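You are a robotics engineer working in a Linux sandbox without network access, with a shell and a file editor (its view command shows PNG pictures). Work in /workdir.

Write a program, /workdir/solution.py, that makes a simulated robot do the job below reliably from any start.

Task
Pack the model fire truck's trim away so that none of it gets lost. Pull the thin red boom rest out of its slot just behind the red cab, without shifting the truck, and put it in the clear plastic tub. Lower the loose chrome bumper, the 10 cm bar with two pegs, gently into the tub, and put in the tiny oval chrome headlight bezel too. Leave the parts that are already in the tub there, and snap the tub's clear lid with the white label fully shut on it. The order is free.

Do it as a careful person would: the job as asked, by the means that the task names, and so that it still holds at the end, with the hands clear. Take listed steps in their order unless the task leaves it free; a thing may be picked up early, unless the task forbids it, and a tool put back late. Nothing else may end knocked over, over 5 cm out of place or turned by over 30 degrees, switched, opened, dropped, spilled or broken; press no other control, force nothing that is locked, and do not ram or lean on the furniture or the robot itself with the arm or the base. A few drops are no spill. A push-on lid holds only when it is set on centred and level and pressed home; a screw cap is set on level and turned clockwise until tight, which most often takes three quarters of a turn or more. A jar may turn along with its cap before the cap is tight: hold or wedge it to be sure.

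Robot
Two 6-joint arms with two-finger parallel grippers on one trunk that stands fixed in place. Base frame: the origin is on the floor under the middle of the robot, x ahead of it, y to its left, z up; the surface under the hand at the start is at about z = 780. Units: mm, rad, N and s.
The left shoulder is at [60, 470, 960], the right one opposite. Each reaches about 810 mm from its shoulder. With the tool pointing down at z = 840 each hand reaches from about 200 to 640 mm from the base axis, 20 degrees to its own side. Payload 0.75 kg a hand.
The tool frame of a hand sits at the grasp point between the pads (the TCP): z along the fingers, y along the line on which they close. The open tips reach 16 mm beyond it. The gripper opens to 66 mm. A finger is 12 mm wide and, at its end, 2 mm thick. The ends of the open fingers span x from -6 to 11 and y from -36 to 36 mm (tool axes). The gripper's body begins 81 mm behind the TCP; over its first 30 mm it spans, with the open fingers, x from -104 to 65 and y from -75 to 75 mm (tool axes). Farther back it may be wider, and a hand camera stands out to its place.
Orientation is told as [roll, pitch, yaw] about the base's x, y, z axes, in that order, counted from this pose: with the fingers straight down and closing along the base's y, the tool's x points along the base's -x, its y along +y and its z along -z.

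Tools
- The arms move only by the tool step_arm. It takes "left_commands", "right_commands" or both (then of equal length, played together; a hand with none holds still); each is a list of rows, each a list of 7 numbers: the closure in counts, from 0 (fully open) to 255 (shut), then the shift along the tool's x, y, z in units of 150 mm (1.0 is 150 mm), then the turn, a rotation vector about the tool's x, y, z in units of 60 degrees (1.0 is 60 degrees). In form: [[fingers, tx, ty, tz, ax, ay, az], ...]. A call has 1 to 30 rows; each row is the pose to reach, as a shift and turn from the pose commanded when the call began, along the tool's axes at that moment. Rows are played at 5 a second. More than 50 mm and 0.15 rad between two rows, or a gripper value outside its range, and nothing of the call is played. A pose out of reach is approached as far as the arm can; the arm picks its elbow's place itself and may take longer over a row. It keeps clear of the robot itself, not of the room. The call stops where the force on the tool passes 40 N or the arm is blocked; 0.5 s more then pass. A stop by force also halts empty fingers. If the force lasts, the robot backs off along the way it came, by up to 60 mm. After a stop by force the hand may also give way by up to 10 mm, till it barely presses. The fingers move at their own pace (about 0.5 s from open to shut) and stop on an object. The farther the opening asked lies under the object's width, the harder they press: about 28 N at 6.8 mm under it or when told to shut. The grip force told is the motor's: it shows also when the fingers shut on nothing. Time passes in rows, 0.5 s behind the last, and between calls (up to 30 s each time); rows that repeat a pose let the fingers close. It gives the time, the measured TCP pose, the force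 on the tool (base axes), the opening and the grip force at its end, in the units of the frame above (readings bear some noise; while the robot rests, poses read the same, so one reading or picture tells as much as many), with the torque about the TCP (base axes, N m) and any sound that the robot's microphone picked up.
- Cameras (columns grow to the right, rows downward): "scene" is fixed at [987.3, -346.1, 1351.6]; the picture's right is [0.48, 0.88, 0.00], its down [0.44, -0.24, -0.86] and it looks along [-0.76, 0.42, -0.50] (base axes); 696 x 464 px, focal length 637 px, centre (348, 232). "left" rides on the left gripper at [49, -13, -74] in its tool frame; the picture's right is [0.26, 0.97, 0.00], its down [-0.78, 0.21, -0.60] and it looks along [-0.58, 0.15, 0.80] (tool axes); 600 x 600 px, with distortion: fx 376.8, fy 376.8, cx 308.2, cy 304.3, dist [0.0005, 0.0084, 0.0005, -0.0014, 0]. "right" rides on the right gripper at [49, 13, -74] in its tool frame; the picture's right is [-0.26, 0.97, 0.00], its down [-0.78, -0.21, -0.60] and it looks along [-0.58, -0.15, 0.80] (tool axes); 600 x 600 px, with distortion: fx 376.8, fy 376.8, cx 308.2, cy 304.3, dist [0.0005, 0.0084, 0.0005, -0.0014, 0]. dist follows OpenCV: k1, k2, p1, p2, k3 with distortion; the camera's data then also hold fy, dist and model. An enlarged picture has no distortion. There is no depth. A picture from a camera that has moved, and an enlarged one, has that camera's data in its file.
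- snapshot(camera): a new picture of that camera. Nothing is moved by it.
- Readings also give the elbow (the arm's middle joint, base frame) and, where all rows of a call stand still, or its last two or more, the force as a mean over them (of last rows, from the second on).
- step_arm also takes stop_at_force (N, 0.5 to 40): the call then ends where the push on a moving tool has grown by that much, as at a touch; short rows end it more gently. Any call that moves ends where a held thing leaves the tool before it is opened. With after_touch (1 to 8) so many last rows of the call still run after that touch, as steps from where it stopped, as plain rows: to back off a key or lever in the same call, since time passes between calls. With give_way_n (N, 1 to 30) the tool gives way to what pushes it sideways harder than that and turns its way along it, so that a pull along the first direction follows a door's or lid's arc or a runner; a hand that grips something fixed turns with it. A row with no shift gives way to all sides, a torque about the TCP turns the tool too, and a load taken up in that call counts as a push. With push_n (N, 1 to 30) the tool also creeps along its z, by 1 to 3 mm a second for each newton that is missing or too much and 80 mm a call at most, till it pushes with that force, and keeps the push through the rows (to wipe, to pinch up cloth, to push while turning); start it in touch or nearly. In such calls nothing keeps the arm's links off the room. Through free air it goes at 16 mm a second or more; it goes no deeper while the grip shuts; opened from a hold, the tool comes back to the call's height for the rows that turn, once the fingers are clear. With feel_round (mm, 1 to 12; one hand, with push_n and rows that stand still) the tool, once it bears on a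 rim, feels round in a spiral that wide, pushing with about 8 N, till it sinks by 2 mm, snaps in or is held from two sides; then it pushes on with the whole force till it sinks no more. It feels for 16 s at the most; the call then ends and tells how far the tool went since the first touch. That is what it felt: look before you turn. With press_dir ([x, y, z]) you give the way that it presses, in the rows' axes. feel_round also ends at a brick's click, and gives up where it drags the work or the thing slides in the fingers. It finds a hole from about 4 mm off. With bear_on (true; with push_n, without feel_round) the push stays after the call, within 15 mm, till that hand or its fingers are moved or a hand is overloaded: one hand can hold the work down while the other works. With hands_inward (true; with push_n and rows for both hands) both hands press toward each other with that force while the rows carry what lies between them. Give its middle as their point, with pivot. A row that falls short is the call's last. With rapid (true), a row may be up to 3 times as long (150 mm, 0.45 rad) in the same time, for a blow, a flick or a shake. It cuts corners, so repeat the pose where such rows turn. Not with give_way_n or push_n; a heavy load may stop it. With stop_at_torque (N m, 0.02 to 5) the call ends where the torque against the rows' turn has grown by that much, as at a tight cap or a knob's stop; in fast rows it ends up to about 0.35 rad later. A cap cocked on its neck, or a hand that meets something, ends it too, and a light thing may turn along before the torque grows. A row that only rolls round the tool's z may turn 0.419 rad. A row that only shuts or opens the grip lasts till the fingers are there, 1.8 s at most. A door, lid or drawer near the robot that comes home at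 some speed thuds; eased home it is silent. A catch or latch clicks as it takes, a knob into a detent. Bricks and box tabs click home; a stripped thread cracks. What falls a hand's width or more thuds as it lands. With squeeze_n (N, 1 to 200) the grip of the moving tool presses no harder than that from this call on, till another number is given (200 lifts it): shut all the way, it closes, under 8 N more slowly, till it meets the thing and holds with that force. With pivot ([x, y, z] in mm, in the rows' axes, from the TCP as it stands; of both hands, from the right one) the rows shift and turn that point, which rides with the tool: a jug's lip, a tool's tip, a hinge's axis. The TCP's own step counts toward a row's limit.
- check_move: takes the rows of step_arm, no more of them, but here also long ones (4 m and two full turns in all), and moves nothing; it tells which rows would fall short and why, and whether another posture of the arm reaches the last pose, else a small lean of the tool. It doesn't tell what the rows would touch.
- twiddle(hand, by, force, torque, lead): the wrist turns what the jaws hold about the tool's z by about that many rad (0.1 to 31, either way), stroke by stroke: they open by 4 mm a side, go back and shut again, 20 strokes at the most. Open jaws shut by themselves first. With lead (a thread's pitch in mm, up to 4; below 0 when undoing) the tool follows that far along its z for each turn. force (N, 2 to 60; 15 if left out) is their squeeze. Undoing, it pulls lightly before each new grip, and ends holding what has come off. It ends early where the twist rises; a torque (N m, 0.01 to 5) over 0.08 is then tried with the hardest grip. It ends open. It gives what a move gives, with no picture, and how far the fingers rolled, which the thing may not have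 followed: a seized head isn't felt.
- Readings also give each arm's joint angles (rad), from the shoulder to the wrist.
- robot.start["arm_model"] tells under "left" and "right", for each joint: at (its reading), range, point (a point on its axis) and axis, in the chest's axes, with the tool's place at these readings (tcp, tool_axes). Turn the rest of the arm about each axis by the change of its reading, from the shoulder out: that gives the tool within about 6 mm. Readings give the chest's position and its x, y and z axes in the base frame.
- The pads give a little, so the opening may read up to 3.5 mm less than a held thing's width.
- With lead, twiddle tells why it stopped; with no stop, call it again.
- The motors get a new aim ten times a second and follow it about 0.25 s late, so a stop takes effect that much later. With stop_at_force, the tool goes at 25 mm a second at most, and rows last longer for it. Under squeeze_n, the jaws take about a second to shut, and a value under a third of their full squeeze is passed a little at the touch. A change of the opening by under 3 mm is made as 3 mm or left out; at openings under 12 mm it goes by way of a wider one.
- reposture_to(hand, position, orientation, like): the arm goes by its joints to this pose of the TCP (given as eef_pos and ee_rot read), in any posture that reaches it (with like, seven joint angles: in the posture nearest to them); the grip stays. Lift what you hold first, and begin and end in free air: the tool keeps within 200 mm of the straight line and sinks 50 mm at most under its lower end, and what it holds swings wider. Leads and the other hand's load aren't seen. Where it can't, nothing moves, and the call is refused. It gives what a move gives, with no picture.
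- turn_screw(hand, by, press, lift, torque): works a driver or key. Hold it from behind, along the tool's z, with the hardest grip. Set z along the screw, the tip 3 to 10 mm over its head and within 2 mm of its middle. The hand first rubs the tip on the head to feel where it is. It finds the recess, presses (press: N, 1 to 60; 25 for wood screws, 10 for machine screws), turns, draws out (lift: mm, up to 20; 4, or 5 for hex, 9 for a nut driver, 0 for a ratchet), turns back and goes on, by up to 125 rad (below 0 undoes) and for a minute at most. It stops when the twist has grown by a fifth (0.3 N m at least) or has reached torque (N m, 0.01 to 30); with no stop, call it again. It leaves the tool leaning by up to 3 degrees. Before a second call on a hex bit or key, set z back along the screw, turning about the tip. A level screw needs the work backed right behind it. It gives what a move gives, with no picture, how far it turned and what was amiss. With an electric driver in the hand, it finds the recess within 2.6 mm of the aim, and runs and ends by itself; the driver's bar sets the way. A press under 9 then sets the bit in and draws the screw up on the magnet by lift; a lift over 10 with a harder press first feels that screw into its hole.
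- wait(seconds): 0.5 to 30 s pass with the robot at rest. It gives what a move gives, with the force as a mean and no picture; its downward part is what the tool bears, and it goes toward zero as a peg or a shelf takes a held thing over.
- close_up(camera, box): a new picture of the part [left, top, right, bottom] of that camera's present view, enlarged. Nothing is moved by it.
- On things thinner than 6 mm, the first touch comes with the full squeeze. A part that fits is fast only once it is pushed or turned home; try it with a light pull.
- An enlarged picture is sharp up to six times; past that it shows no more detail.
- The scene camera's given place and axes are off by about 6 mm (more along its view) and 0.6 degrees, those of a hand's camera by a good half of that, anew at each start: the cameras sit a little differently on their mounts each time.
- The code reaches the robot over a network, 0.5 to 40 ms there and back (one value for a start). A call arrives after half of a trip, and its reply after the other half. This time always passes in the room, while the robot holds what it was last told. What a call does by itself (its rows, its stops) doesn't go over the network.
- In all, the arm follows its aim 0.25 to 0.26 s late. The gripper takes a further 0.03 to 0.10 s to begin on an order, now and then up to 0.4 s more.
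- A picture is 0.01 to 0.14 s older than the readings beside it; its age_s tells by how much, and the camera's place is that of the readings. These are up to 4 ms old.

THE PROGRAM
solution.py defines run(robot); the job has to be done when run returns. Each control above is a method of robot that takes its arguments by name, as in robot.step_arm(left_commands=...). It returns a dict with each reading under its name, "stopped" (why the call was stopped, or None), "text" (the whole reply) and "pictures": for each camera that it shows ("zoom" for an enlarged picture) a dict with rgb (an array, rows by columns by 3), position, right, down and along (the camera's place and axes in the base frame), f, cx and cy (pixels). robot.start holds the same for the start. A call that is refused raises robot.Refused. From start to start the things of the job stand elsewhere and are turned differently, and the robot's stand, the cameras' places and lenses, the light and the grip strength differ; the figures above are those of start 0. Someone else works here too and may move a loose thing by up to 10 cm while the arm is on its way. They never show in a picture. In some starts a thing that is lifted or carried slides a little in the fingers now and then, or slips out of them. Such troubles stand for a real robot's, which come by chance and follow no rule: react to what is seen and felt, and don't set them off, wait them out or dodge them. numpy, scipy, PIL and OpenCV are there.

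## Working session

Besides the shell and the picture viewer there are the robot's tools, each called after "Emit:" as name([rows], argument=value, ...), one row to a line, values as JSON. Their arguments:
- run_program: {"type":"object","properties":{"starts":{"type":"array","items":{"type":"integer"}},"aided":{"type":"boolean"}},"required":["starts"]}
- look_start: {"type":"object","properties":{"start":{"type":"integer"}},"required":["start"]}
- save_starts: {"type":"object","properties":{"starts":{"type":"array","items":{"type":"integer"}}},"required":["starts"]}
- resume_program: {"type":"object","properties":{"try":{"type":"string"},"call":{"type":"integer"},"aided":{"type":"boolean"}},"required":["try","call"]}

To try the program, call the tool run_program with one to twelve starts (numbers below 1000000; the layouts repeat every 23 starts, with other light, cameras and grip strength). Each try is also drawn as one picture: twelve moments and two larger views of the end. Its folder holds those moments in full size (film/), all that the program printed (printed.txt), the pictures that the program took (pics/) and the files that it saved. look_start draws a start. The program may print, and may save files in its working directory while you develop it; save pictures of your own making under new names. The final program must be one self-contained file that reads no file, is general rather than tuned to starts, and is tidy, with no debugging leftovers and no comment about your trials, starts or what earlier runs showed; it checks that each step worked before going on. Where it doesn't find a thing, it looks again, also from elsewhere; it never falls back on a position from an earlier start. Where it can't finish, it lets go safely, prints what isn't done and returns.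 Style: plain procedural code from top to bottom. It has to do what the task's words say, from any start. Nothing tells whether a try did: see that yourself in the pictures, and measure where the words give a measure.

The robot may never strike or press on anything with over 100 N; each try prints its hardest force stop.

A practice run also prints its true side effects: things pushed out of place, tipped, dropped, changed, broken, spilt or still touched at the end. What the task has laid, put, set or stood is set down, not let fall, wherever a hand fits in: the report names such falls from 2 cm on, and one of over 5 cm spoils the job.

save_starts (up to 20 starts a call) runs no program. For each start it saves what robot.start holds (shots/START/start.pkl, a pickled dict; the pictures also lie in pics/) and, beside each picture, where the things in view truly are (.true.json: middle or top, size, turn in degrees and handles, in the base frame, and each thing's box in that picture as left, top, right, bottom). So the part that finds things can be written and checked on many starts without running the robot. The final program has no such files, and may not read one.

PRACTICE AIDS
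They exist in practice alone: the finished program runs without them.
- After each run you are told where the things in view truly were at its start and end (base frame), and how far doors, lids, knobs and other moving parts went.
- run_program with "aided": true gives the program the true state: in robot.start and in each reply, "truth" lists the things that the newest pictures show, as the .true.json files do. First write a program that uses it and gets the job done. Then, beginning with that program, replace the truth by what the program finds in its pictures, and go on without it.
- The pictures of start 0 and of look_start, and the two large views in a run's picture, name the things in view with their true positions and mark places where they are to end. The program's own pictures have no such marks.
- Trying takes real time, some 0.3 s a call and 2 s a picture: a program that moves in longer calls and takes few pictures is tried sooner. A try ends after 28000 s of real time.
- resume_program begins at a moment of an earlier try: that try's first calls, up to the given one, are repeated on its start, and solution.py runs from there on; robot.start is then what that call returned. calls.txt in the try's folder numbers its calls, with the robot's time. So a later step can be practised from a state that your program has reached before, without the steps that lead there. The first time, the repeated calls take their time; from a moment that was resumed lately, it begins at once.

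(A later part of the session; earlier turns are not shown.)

Emit:
run_program(starts=[6,7,8,9,10,11], aided=true)

```text
start 6: the program ran to its end; ended at 418 s after 224 calls; force stops 0; side effects: none; picture: runs/027_start6/film.png
truly, at the start (base frame, mm): boom rest middle [638.0, 53.0, 854.0], turned -89.0 degrees; parts tub middle [398.0, 48.0, 805.0], turned -42.0 degrees; chrome bumper middle [387.0, 283.0, 792.0], turned -16.0 degrees; headlight bezel middle [256.0, 284.0, 782.0], turned -63.0 degrees; roof beacon middle [395.0, 74.0, 786.0], turned -46.0 degrees; model extinguisher middle [373.0, 13.0, 785.0], turned -36.0 degrees; model extinguisher middle [358.0, 29.0, 785.0], turned -46.0 degrees; tub lid middle [380.0, -150.0, 783.0], turned -90.0 degrees; roof beacon middle [417.0, 51.0, 786.0], turned -46.0 degrees; magnifier head middle [652.0, 268.0, 1254.0], turned to -0.0 degrees (shut -15.0, open 60.0); truck cab middle [637.0, 128.0, 841.0], turned -89.0 degrees; front left wheel middle [595.0, 104.0, 804.0], turned to -0.0 degrees (shut 0.0, open 360.0); model fire truck middle [640.0, -49.0, 824.0], turned -89.0 degrees; rear left wheel middle [608.0, -175.0, 804.0], turned to -0.0 degrees (shut 0.0, open 360.0)
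truly, at the end (base frame, mm): boom rest middle [408.0, 14.0, 783.0], turned -75.0 degrees; parts tub middle [400.0, 47.0, 805.0], turned -42.0 degrees; chrome bumper middle [421.0, 76.0, 794.0], turned -102.0 degrees; headlight bezel middle [378.0, 56.0, 783.0], turned 48.0 degrees; wax tin middle [555.0, -480.0, 787.0], turned -90.0 degrees; cement brush middle [545.0, -661.0, 783.0], turned -92.0 degrees; dusting brush middle [507.0, -684.0, 785.0], turned -89.0 degrees; wide paint brush middle [580.0, -662.0, 784.0], turned -86.0 degrees; fine paint brush middle [612.0, -661.0, 783.0], turned -89.0 degrees; mixing cup middle [670.0, -570.0, 801.0], turned -90.0 degrees; magnifier head middle [652.0, 268.0, 1254.0], turned to -0.0 degrees (shut -15.0, open 60.0)
truly, parts that move: magnifier head turns from -15 (shut) to 60 (open) degrees: -0 at the start, -0 to -0 on the way, -0 at the end; front left wheel turns from 0 (shut) to 360 (open) degrees: -0 at the start, -5.5 to 1.7 on the way, -5.5 at the end; rear left wheel turns from 0 (shut) to 360 (open) degrees: -0 at the start, -5.5 to -0 on the way, -5.5 at the end; clothes peg leg turns from 0 (shut) to 14 (open) degrees: -0 at the start, -0 to -0 on the way, -0 at the end; clothes peg leg turns from 0 (shut) to 14 (open) degrees: -0 at the start, -0 to -0 on the way, -0 at the end; clothes peg leg turns from 0 (shut) to 14 (open) degrees: -0 at the start, -0 to -0 on the way, -0 at the end; clothes peg leg turns from 0 (shut) to 14 (open) degrees: -0 at the start, -0 to -0 on the way, -0 at the end
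The trim is in the tub and the lid is shut.
 217   401s        !! stopped None ['heard: snap']

start 7: the program ran to its end; ended at 394 s after 215 calls; force stops 0; side effects: none; picture: runs/027_start7/film.png
truly, at the start (base frame, mm): boom rest middle [638.0, 53.0, 854.0], turned -89.0 degrees; parts tub middle [408.0, 41.0, 805.0], turned 110.0 degrees; chrome bumper middle [348.0, 275.0, 792.0], turned 161.0 degrees; headlight bezel middle [422.0, 259.0, 782.0], turned -19.0 degrees; tub lid middle [380.0, -150.0, 783.0], turned -90.0 degrees; roof beacon middle [399.0, 16.0, 786.0], turned 106.0 degrees; roof beacon middle [390.0, 47.0, 786.0], turned 106.0 degrees; model extinguisher middle [453.0, 39.0, 785.0], turned 106.0 degrees; model extinguisher middle [446.0, 60.0, 785.0], turned 116.0 degrees; rear left wheel middle [608.0, -175.0, 804.0], turned to -0.0 degrees (shut 0.0, open 360.0); model fire truck middle [640.0, -49.0, 824.0], turned -89.0 degrees; magnifier head middle [652.0, 268.0, 1254.0], turned to -0.0 degrees (shut -15.0, open 60.0); front left wheel middle [595.0, 104.0, 804.0], turned to -0.0 degrees (shut 0.0, open 360.0); truck cab middle [637.0, 128.0, 841.0], turned -89.0 degrees; front right wheel middle [679.0, 106.0, 804.0], turned to -0.0 degrees (shut 0.0, open 360.0)
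truly, at the end (base frame, mm): boom rest middle [410.0, 81.0, 783.0], turned -84.0 degrees; parts tub middle [407.0, 42.0, 805.0], turned 110.0 degrees; chrome bumper middle [356.0, 22.0, 794.0], turned -160.0 degrees; headlight bezel middle [424.0, 24.0, 783.0], turned -160.0 degrees; wax tin middle [555.0, -480.0, 787.0], turned -90.0 degrees; cement brush middle [545.0, -661.0, 783.0], turned -92.0 degrees; dusting brush middle [507.0, -684.0, 785.0], turned -89.0 degrees; wide paint brush middle [580.0, -662.0, 784.0], turned -86.0 degrees; fine paint brush middle [612.0, -661.0, 783.0], turned -89.0 degrees; mixing cup middle [670.0, -570.0, 801.0], turned -90.0 degrees; magnifier head middle [652.0, 268.0, 1254.0], turned to -0.0 degrees (shut -15.0, open 60.0)
truly, parts that move: rear left wheel turns from 0 (shut) to 360 (open) degrees: -0 at the start, -0 to 2 on the way, 2 at the end; magnifier head turns from -15 (shut) to 60 (open) degrees: -0 at the start, -0 to -0 on the way, -0 at the end; front left wheel turns from 0 (shut) to 360 (open) degrees: -0 at the start, -0 to 5.6 on the way, 2 at the end; front right wheel turns from 0 (shut) to 360 (open) degrees: -0 at the start, -0 to 5.6 on the way, 2 at the end; clothes peg leg turns from 0 (shut) to 14 (open) degrees: -0 at the start, -0 to -0 on the way, -0 at the end; clothes peg leg turns from 0 (shut) to 14 (open) degrees: -0 at the start, -0 to -0 on the way, -0 at the end; clothes peg leg turns from 0 (shut) to 14 (open) degrees: -0 at the start, -0 to -0 on the way, -0 at the end; clothes peg leg turns from 0 (shut) to 14 (open) degrees: -0 at the start, -0 to -0 on the way, -0 at the end
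The trim is in the tub and the lid is shut.
 208   377s        !! stopped None ['heard: snap']

start 8: the program ran to its end; ended at 459 s after 237 calls; force stops 0; side effects: none; picture: runs/027_start8/film.png
truly, at the start (base frame, mm): boom rest middle [638.0, 54.0, 854.0], turned -89.0 degrees; parts tub middle [415.0, 28.0, 805.0], turned 94.0 degrees; chrome bumper middle [338.0, 299.0, 792.0], turned 32.0 degrees; headlight bezel middle [286.0, 122.0, 782.0], turned -151.0 degrees; truck cab middle [637.0, 128.0, 841.0], turned -89.0 degrees; magnifier head middle [651.0, 268.0, 1254.0], turned to -0.0 degrees (shut -15.0, open 60.0); tub lid middle [380.0, -150.0, 783.0], turned -90.0 degrees; roof beacon middle [400.0, 7.0, 786.0], turned 90.0 degrees; roof beacon middle [400.0, 39.0, 786.0], turned 90.0 degrees; model extinguisher middle [458.0, 36.0, 785.0], turned 100.0 degrees; model extinguisher middle [458.0, 14.0, 785.0], turned 90.0 degrees; clothes peg leg middle [520.0, 590.0, 790.0], turned to -0.0 degrees (shut 0.0, open 14.0); clothes peg middle [520.0, 585.0, 784.0], turned -95.0 degrees; clothes peg leg middle [550.0, 590.0, 790.0], turned to -0.0 degrees (shut 0.0, open 14.0); clothes peg middle [550.0, 585.0, 784.0], turned -87.0 degrees; clothes peg leg middle [579.0, 590.0, 790.0], turned to -0.0 degrees (shut 0.0, open 14.0)
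truly, at the end (base frame, mm): boom rest middle [418.0, 69.0, 783.0], turned -85.0 degrees; parts tub middle [407.0, 30.0, 805.0], turned 95.0 degrees; chrome bumper middle [369.0, 25.0, 794.0], turned 35.0 degrees; headlight bezel middle [426.0, 3.0, 783.0], turned 21.0 degrees; clothes peg leg middle [520.0, 590.0, 790.0], turned to -0.0 degrees (shut 0.0, open 14.0); wax tin middle [555.0, -480.0, 787.0], turned -90.0 degrees; clothes peg middle [520.0, 585.0, 784.0], turned -95.0 degrees; clothes peg leg middle [550.0, 590.0, 790.0], turned to -0.0 degrees (shut 0.0, open 14.0); clothes peg middle [550.0, 585.0, 784.0], turned -87.0 degrees; clothes peg leg middle [579.0, 590.0, 790.0], turned to -0.0 degrees (shut 0.0, open 14.0); clothes peg middle [580.0, 585.0, 784.0], turned -79.0 degrees; cement brush middle [545.0, -661.0, 783.0], turned -92.0 degrees; dusting brush middle [507.0, -684.0, 785.0], turned -89.0 degrees; wide paint brush middle [580.0, -662.0, 784.0], turned -86.0 degrees; fine paint brush middle [612.0, -661.0, 783.0], turned -89.0 degrees; mixing cup middle [670.0, -570.0, 801.0], turned -90.0 degrees
truly, parts that move: magnifier head turns from -15 (shut) to 60 (open) degrees: -0 at the start, -0 to -0 on the way, -0 at the end; clothes peg leg turns from 0 (shut) to 14 (open) degrees: -0 at the start, -0 to -0 on the way, -0 at the end; clothes peg leg turns from 0 (shut) to 14 (open) degrees: -0 at the start, -0 to -0 on the way, -0 at the end; clothes peg leg turns from 0 (shut) to 14 (open) degrees: -0 at the start, -0 to -0 on the way, -0 at the end; front left wheel turns from 0 (shut) to 360 (open) degrees: -0 at the start, -5.6 to -0 on the way, -5.6 at the end; rear left wheel turns from 0 (shut) to 360 (open) degrees: -0 at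 the start, -5.6 to -0 on the way, -5.6 at the end; clothes peg leg turns from 0 (shut) to 14 (open) degrees: -0 at the start, -0 to -0 on the way, -0 at the end
The trim is in the tub and the lid is shut.
 230   442s        !! stopped None ['heard: snap']

start 9: the program ran to its end; ended at 441 s after 229 calls; force stops 0; side effects: none; picture: runs/027_start9/film.png
truly, at the start (base frame, mm): boom rest middle [638.0, 53.0, 854.0], turned -89.0 degrees; parts tub middle [370.0, 44.0, 805.0], turned -105.0 degrees; chrome bumper middle [302.0, 252.0, 792.0], turned 27.0 degrees; headlight bezel middle [244.0, 168.0, 782.0], turned -113.0 degrees; tub lid middle [380.0, -150.0, 783.0], turned -90.0 degrees; roof beacon middle [381.0, 28.0, 786.0], turned -109.0 degrees; model extinguisher middle [328.0, 50.0, 785.0], turned -99.0 degrees; roof beacon middle [392.0, 59.0, 786.0], turned -109.0 degrees; model extinguisher middle [335.0, 71.0, 785.0], turned -109.0 degrees; magnifier head middle [652.0, 268.0, 1254.0], turned to -0.0 degrees (shut -15.0, open 60.0); rear left wheel middle [608.0, -175.0, 804.0], turned to -0.0 degrees (shut 0.0, open 360.0); truck cab middle [637.0, 128.0, 841.0], turned -89.0 degrees; model fire truck middle [640.0, -49.0, 824.0], turned -89.0 degrees; front left wheel middle [595.0, 104.0, 804.0], turned to -0.0 degrees (shut 0.0, open 360.0)
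truly, at the end (base frame, mm): boom rest middle [343.0, 12.0, 783.0], turned -109.0 degrees; parts tub middle [369.0, 44.0, 805.0], turned -105.0 degrees; chrome bumper middle [409.0, 36.0, 794.0], turned -166.0 degrees; headlight bezel middle [367.0, 66.0, 783.0], turned -15.0 degrees; wax tin middle [555.0, -480.0, 787.0], turned -90.0 degrees; cement brush middle [545.0, -661.0, 783.0], turned -92.0 degrees; dusting brush middle [507.0, -684.0, 785.0], turned -89.0 degrees; wide paint brush middle [580.0, -662.0, 784.0], turned -86.0 degrees; fine paint brush middle [612.0, -661.0, 783.0], turned -89.0 degrees; mixing cup middle [670.0, -570.0, 801.0], turned -90.0 degrees; magnifier head middle [652.0, 268.0, 1254.0], turned to -0.0 degrees (shut -15.0, open 60.0)
truly, parts that move: magnifier head turns from -15 (shut) to 60 (open) degrees: -0 at the start, -0 to -0 on the way, -0 at the end; rear left wheel turns from 0 (shut) to 360 (open) degrees: -0 at the start, -0 to 1.4 on the way, 1.4 at the end; front left wheel turns from 0 (shut) to 360 (open) degrees: -0 at the start, -0.2 to 1.5 on the way, 1.4 at the end; clothes peg leg turns from 0 (shut) to 14 (open) degrees: -0 at the start, -0 to -0 on the way, -0 at the end; clothes peg leg turns from 0 (shut) to 14 (open) degrees: -0 at the start, -0 to -0 on the way, -0 at the end; clothes peg leg turns from 0 (shut) to 14 (open) degrees: -0 at the start, -0 to -0 on the way, -0 at the end; clothes peg leg turns from 0 (shut) to 14 (open) degrees: -0 at the start, -0 to -0 on the way, -0 at the end
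The trim is in the tub and the lid is shut.
 222   424s        !! stopped None ['heard: snap']

start 10: the program ran to its end; ended at 476 s after 260 calls; force stops 0; side effects: none; picture: runs/027_start10/film.png
truly, at the start (base frame, mm): boom rest middle [638.0, -146.0, 854.0], turned -89.0 degrees; parts tub middle [392.0, -156.0, 805.0], turned 169.0 degrees; chrome bumper middle [384.0, 14.0, 792.0], turned -144.0 degrees; headlight bezel middle [285.0, 72.0, 782.0], turned 128.0 degrees; model extinguisher middle [395.0, -113.0, 785.0], turned 175.0 degrees; model extinguisher middle [416.0, -119.0, 785.0], turned 165.0 degrees; roof beacon middle [377.0, -168.0, 786.0], turned 165.0 degrees; tub lid middle [380.0, -350.0, 783.0], turned -90.0 degrees; roof beacon middle [408.0, -176.0, 786.0], turned 165.0 degrees; truck cab middle [637.0, -72.0, 841.0], turned -89.0 degrees; front left wheel middle [595.0, -96.0, 804.0], turned to -0.0 degrees (shut 0.0, open 360.0); magnifier head middle [651.0, 68.0, 1254.0], turned to -0.0 degrees (shut -15.0, open 60.0); front right wheel middle [679.0, -94.0, 804.0], turned to -0.0 degrees (shut 0.0, open 360.0); rear left wheel middle [608.0, -375.0, 804.0], turned to -0.0 degrees (shut 0.0, open 360.0); model fire truck middle [640.0, -249.0, 824.0], turned -89.0 degrees
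truly, at the end (base frame, mm): boom rest middle [363.0, -135.0, 783.0], turned -11.0 degrees; parts tub middle [391.0, -157.0, 805.0], turned 170.0 degrees; chrome bumper middle [380.0, -209.0, 794.0], turned -101.0 degrees; headlight bezel middle [406.0, -151.0, 783.0], turned 81.0 degrees; rear left wheel middle [608.0, -374.0, 804.0], turned to -0.8 degrees (shut 0.0, open 360.0); tub lid middle [391.0, -157.0, 828.0], turned -10.0 degrees; roof beacon middle [407.0, -177.0, 786.0], turned 166.0 degrees; roof beacon middle [374.0, -169.0, 786.0], turned 169.0 degrees; wax tin middle [555.0, -680.0, 787.0], turned -90.0 degrees; model extinguisher middle [414.0, -119.0, 785.0], turned 166.0 degrees; model extinguisher middle [393.0, -114.0, 785.0], turned 176.0 degrees; model fire truck middle [640.0, -249.0, 824.0], turned -89.0 degrees
truly, parts that move: front left wheel turns from 0 (shut) to 360 (open) degrees: -0 at the start, -0.8 to -0 on the way, -0.8 at the end; magnifier head turns from -15 (shut) to 60 (open) degrees: -0 at the start, -0 to -0 on the way, -0 at the end; front right wheel turns from 0 (shut) to 360 (open) degrees: -0 at the start, -0.8 to -0 on the way, -0.8 at the end; rear left wheel turns from 0 (shut) to 360 (open) degrees: -0 at the start, -0.8 to -0 on the way, -0.8 at the end; clothes peg leg turns from 0 (shut) to 14 (open) degrees: -0 at the start, -0 to -0 on the way, -0 at the end; clothes peg leg turns from 0 (shut) to 14 (open) degrees: -0 at the start, -0 to -0 on the way, -0 at the end; clothes peg leg turns from 0 (shut) to 14 (open) degrees: -0 at the start, -0 to -0 on the way, -0 at the end; clothes peg leg turns from 0 (shut) to 14 (open) degrees: -0 at the start, -0 to -0 on the way, -0 at the end
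The trim is in the tub and the lid is shut.
 228   411s       !! stopped None ['right hand out of reach, approached as far as the arm can: row 13 (row 13: the arm is stretched; short by 5.0 mm a
 253   459s        !! stopped None ['heard: snap']

start 11: the program ran to its end; ended at 513 s after 269 calls; force stops 0; side effects: none; picture: runs/027_start11/film.png
truly, at the start (base frame, mm): boom rest middle [638.0, 53.0, 854.0], turned -89.0 degrees; parts tub middle [390.0, 31.0, 805.0], turned -11.0 degrees; chrome bumper middle [393.0, 240.0, 792.0], turned -103.0 degrees; headlight bezel middle [320.0, 298.0, 782.0], turned 36.0 degrees; tub lid middle [380.0, -150.0, 783.0], turned -90.0 degrees; model extinguisher middle [366.0, -7.0, 785.0], turned -15.0 degrees; model extinguisher middle [387.0, -12.0, 785.0], turned -5.0 degrees; roof beacon middle [374.0, 51.0, 786.0], turned -15.0 degrees; roof beacon middle [405.0, 43.0, 786.0], turned -15.0 degrees; rear left wheel middle [608.0, -175.0, 804.0], turned to -0.0 degrees (shut 0.0, open 360.0); model fire truck middle [640.0, -49.0, 824.0], turned -89.0 degrees; front left wheel middle [595.0, 104.0, 804.0], turned to -0.0 degrees (shut 0.0, open 360.0); truck cab middle [637.0, 128.0, 841.0], turned -89.0 degrees
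truly, at the end (base frame, mm): boom rest middle [422.0, 14.0, 783.0], turned 157.0 degrees; parts tub middle [390.0, 33.0, 805.0], turned -11.0 degrees; chrome bumper middle [394.0, 86.0, 794.0], turned 94.0 degrees; headlight bezel middle [373.0, 24.0, 783.0], turned -100.0 degrees; wax tin middle [555.0, -480.0, 787.0], turned -90.0 degrees; cement brush middle [545.0, -661.0, 783.0], turned -92.0 degrees; dusting brush middle [507.0, -684.0, 785.0], turned -89.0 degrees; wide paint brush middle [580.0, -662.0, 784.0], turned -86.0 degrees; fine paint brush middle [612.0, -661.0, 783.0], turned -89.0 degrees; mixing cup middle [670.0, -570.0, 801.0], turned -90.0 degrees
truly, parts that move: rear left wheel turns from 0 (shut) to 360 (open) degrees: -0 at the start, -1.4 to -0 on the way, -1.4 at the end; front left wheel turns from 0 (shut) to 360 (open) degrees: -0 at the start, -1.4 to 2.2 on the way, -1.4 at the end; clothes peg leg turns from 0 (shut) to 14 (open) degrees: -0 at the start, -0 to -0 on the way, -0 at the end; clothes peg leg turns from 0 (shut) to 14 (open) degrees: -0 at the start, -0 to -0 on the way, -0 at the end; clothes peg leg turns from 0 (shut) to 14 (open) degrees: -0 at the start, -0 to -0 on the way, -0 at the end; clothes peg leg turns from 0 (shut) to 14 (open) degrees: -0 at the start, -0 to -0 on the way, -0 at the end; front right wheel turns from 0 (shut) to 360 (open) degrees: -0 at the start, -0 to -0 on the way, -0 at the end
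The trim is in the tub and the lid is shut.
 195   374s      !! stopped stopped in row 5 (right hand): the held thing left the tool; the commanded pose is now the measured one []
 215   414s      !! stopped stopped in row 15 (right hand): the held thing left the tool; the commanded pose is now the measured one []
 262   496s        !! stopped None ['heard: snap']
```

```bash
cd /workdir; cat > dev/digest.py <<'E'
import sys,glob,re
for d in sorted(sum((glob.glob(f'/workdir/runs/{a}*/trace.txt') for a in sys.argv[1:]),[]),key=lambda p:(p.split('/')[-2][:3],int(p.split('start')[1].split('/')[0]))):
    L=open(d).read().split('\n'); o=[]
    g=lambda pat:[m.groups() if len(m.groups())>1 else m.group(1) for l in L for m in [re.search(pat,l)] if m]
    sc=[n[:2]+n[-1]+s[1:] for n,s in g(r'match_closely view ([a-z ]+?) <.*-> \((-?[\d.]+)')]
    print(d.split('/')[-2],'cal@',g(r'^ *(\d+) .*calibrate'),' '.join(sc))
    print('   take',' '.join(f'{a[0]}{n[:2]}:{w}'+('' if r=='True' else '!') for a,n,r,w in g(r' take (\w+) ([a-z ]+?) <.*-> (\w+) .*open ([\d.]+)')),
      '| afar',' '.join(re.sub(r'\s+','/',a.strip()).replace('0.','.') for a in g(r'afar fit\[([^\]]*)\]')),'|',''.join(x[0] for x in g(r'tub_in_place.*-> (\w+)')),'insp',''.join(a[0]+('' if b=='<' else '?') for a,b in g(r'inspect_tub  -> (\w+) \(.(.)')))
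    ev=[]
    for l in L:
        m=re.search(r'lid_on_tub .*-> (.*)',l)
        if m: ev.append(re.sub(r'\s+',' ',m.group(1)).strip())
        if 'centre_lid' in l: ev.append('NUDGE')
        m=re.search(r'bear_down \w+ \[.*?\] (\d+) ->',l)
        if m: f=m.group(1)
        if 'press_lid' in l: ev.append('P'+f+l.split('-> ')[1][0])
        if 'left the tool' in l: ev.append('SLIP@'+l.split()[0])
        if 'DROPPED' in l: ev.append('DROP@'+l.split()[0])
        if 'force on the tool' in l and '!!' in l: ev.append('FSTOP@'+l.split()[0])
        if 'out of reach' in l: ev.append('REACH@'+l.split()[0])
        if 'set_lid_on' in l: ev.append('SET'+l.split('-> ')[1][0])
        if re.search(r' survey ',l) and int(l.split()[0])>30: ev.append('SURVEY@'+l.split()[0])
        if re.search(r'arrive .*-> False',l): ev.append('arr!'+l.split()[0])
        if re.search(r'(pack|stow) .*-> False',l): ev.append(l.split()[2]+'!'+l.split()[0])
    print('   ',' '.join(ev))
E
python3 dev/digest.py 027; grep -A45 'pack  bezel' runs/027_start11/trace.txt | grep -v -e 'tub there' -e ' let_go' | cut -c1-170
```

```text
027_start6 cal@ ['39'] bot.86 bur.56 bur.56 bot.87 bel.80
   take lbu:14.0 lbo:2.3 lbe:6.7 rli:7.6 | afar .6/.4 .6/.8 .9/1. .9/.9 1./1. .5/.8 | TTTTTT insp TTTT
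    SETT [1.4 1.6 1.8 2. ] P19T [-0.1 0.2 0.3 0.6]
027_start7 cal@ ['37'] bot.86 bur.53 bot.87 bel.82
   take lbu:14.0 lbo:2.3 lbe:6.6 rli:7.6 | afar 1./.9 .9/.8 1./1. .9/.8 .9/.7 .7/.8 | TTTTTT insp TTTT
    SETT [1.3 1.9 1.5 2.1] P25T [0.2 0.9 0.5 1.1]
027_start8 cal@ ['37'] bot.88 bur.32 bur.57 bot.88 bel.81
   take lbu:14.0 lbo:2.3 lbe:6.7 rli:7.6 | afar 1./1. .7/.8 .9/1. .8/1. 1./1. .7/.8 | TTTTTT insp TTTT
    SURVEY@67 SETT [2.9 5.1 4.7 6.9] NUDGE [1.8 2.6 1.7 2.5] P22T [0.7 1.4 0.7 1.5]
027_start9 cal@ ['37'] bot.89 bur.61 bot.88 bel.76 bel.72
   take lbu:13.9 lbo:2.4 lbe:6.8 rli:7.5 | afar  | TTTTTT insp T?T?T?T?
    SETT [2.4 4.1 4.3 6.1] NUDGE [0.8 1.2 0.9 1.3] P19T [-0.4 -0. -0.2 0.2]
027_start10 cal@ ['34'] bot.86 bur.55 bur.38 bur.29 bur.55 bot.88 bel.75
   take rbu:0.0! rbu:14.0 rbo:2.5 rbe:6.5 rli:7.5 | afar .8/.6 .9/.7 1./.7 .9/.7 1./.7 .7/.6 | TTTTTT insp TTTT
    SETT [3.9 2.9 5.4 4.4] REACH@228 NUDGE [1.9 1.5 1.4 1. ] P19T [0.8 0.5 0.4 0.1]
027_start11 cal@ ['37'] bot.87 bur.38 bur.52 bot.87 bel.81
   take lbu:14.1 lbo:2.7 lbe:6.5 rli:7.6 rli:7.6 rli:7.6 | afar .5/.5 .8/.6 .8/.8 .7/.8 .5/.4 .8/.7 | TTTTTT insp TTTT
    SURVEY@67 SLIP@195 SETF SLIP@215 SETF SETT [2.1 2.1 1.6 1.6] P10T [0.7 0.7 0.3 0.3]
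 176   340s pack  bezel -> True 
 179   347s   refit_ring  view lid -> True <374.5 -151.1 780.7 y-0.2 t0.0>
 179   347s  find_ring  right lid -> view 
 179   347s   best_pinch  -> (right <-0.7 -61.5 19.0 y-0.0 t8.0>) 
 188   362s   arrive right <373.2 -213.7 798.6 y-0.2 t8.0> -> True off [ 0.9 -0.3  0.3] F [-12.  -8.   4.]
 189   363s   take right lid <374.2 -152.1 779.9 y-0.2 t0.3> 7.60 -> True tip [ 373.6 -212.8  782.1] open 7.6 F [-7. -7.  4.]
 189   363s  grip_lid  -> right 
 193   371s      TRUTH tub lid [381.0, -149.0, 858.0] -90.0 1
 193   371s   refit_ring  view tub -> True <385.4 28.1 780.4 y79.2 t0.0>
 193   371s   see_lid view <374.2 -152.2 852.2 y-0.4 t0.4> -> <375.6 -148.7 854.4 y-0.9 t0.9> <-175.5 -23.5 74.1 y-80.1 t0.9>
 195   374s      !! stopped stopped in row 5 (right hand): the held thing left the tool; the commanded pose is now the measured one []
 195   374s  set_lid_on  right -> False 
 199   385s      TRUTH chrome bumper [394.0, 86.0, 794.0] 94.0 0
 199   385s      TRUTH tub lid [383.0, -130.0, 783.0] -100.0 0
 199   385s   refit_ring  view lid -> True <377.2 -131.8 780.3 y-9.9 t0.2>
 199   385s  find_ring  right lid -> view 
 199   385s   best_pinch  -> (right <-0.7 -61.5 19.0 y-0.0 t8.0>) 
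 208   400s   arrive right <365.4 -192.8 798.4 y-9.9 t8.0> -> True off [-0.1 -0.5  0.4] F [-10. -10.   4.]
 209   402s   take right lid <376.8 -132.3 779.7 y-10.0 t0.2> 7.60 -> True tip [ 366.5 -190.7  781.9] open 7.6 F [-11.  -8.   2.]
 209   402s  grip_lid  -> right 
 213   409s      TRUTH tub lid [385.0, -128.0, 858.0] -101.0 0
 213   409s   refit_ring  view tub -> True <385.8 30.1 780.2 y79.3 t0.0>
 213   409s   see_lid view <377.1 -132.7 851.7 y-10.2 t0.1> -> <379.5 -128.5 854.2 y-11.0 t0.7> <-157.1 -23.2 74.0 y-90.3 t0.7>
 215   414s      !! stopped stopped in row 15 (right hand): the held thing left the tool; the commanded pose is now the measured one []
 215   414s  set_lid_on  right -> False 
 219   424s      TRUTH boom rest [423.0, 13.0, 783.0] 168.0 90
 219   424s      TRUTH tub lid [403.0, -41.0, 833.0] -143.0 0
 219   424s   refit_ring  view lid -> True <397.6 -43.0 830.0 y-53.6 t0.1>
 219   424s  find_ring  right lid -> view 
 219   424s   best_pinch  -> (right <-0.7 -61.5 19.0 y-0.0 t8.0>) 
 227   436s   arrive right <347.7 -79.0 848.7 y-53.6 t8.0> -> True off [-0.1 -0.  -0.6] F [-10. -14.   1.]
 228   438s   take right lid <397.7 -43.1 830.0 y-53.6 t0.2> 7.60 -> True tip [349.1 -78.6 833.1] open 7.6 F [ -8. -10.   2.]
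 228   438s  grip_lid  -> right 
 232   445s      TRUTH boom rest [423.0, 13.0, 783.0] 156.0 90
 232   445s      TRUTH tub lid [404.0, -40.0, 857.0] -143.0 1
 232   445s   refit_ring  view tub -> True <385.8 30.6 780.5 y79.4 t0.0>
 232   445s   see_lid view <396.8 -42.9 851.4 y-53.5 t0.3> -> <398.5 -39.5 855.0 y-53.5 t0.6> <-66.5 -25.4 74.5 y-132.9 t0.6>
 236   451s      TRUTH tub lid [389.0, 31.0, 853.0] 169.0 0
 236   451s   refit_ring  view tub -> True <385.6 30.2 780.2 y79.4 t0.0>
 236   451s   see_lid view <387.0 30.5 853.0 y-100.8 t0.4> -> <384.1 29.5 849.9 y-100.8 t0.4> <-1.0 1.3 69.7 y179.8 t0.4>
 241   458s   arrive right <325.7 42.1 849.2 y-100.4 t8.1> -> True off [ 0.6 -0.2  0.2] F [-11. -21.  -0.]
 242   458s      TRUTH tub lid [390.0, 31.0, 833.0] 170.0 0
 242   458s   see_lid view <385.1 30.4 829.9 y-100.5 t0.2> -> <385.0 30.1 829.8 y-100.7 t0.3> <-0.2 0.6 49.7 y179.9 t0.3>
 246   464s  set_lid_on  right -> True 
```

```bash
cd /workdir; ls; ls src dev; wc -l src/*.py; ls runs | tail -20
```

```text
__pycache__
dev
pics
runs
shots
solution.py
src
start0
dev:
X0.pkl
X1.pkl
build.sh
cal.pkl
devlog.py
digest.py
drop.py
ed.py
exp_a.py
exp_b.py
exp_c.py
exp_cal.py
exp_d.py
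exp_e.py
exp_f.py
exp_fr.py
exp_g.py
exp_h.py
exp_i.py
fing2.py
fingers.py
fit0.py
fit1.py
kin.py
lab.pkl
ld.py
lib0.py
m1.png
m2.png
mont.py
r18.png
r5.png
sol.py
sv.py
t1.py
t10.py
t11.py
t12.py
t13.py
t14.py
t15.py
t2.py
t20.py
t21.py
t22.py
t23.py
t24.py
t25.py
t26.py
t27.py
t3.py
t30.py
t4.py
t5.py
t6.py
t7.py
t8.py
t9.py
tab.py
trace.py
u.py

src:
10_geom.py
20_view.py
25_hand.py
30_rim.py
40_move.py
50_calib.py
60_parts.py
70_seek.py
75_plan.py
80_parts.py
85_lid.py
90_main.py
  137 src/10_geom.py
  130 src/20_view.py
   54 src/25_hand.py
  129 src/30_rim.py
  206 src/40_move.py
  152 src/50_calib.py
  113 src/60_parts.py
  104 src/70_seek.py
  106 src/75_plan.py
  220 src/80_parts.py
  202 src/85_lid.py
   39 src/90_main.py
 1592 total
020_start7
020_start8
020_start9
021_start0
022_start0
022_start1
022_start2
022_start3
022_start4
022_start5
023_start4
024_start1
025_start1
026_start1
027_start10
027_start11
027_start6
027_start7
027_start8
027_start9
```

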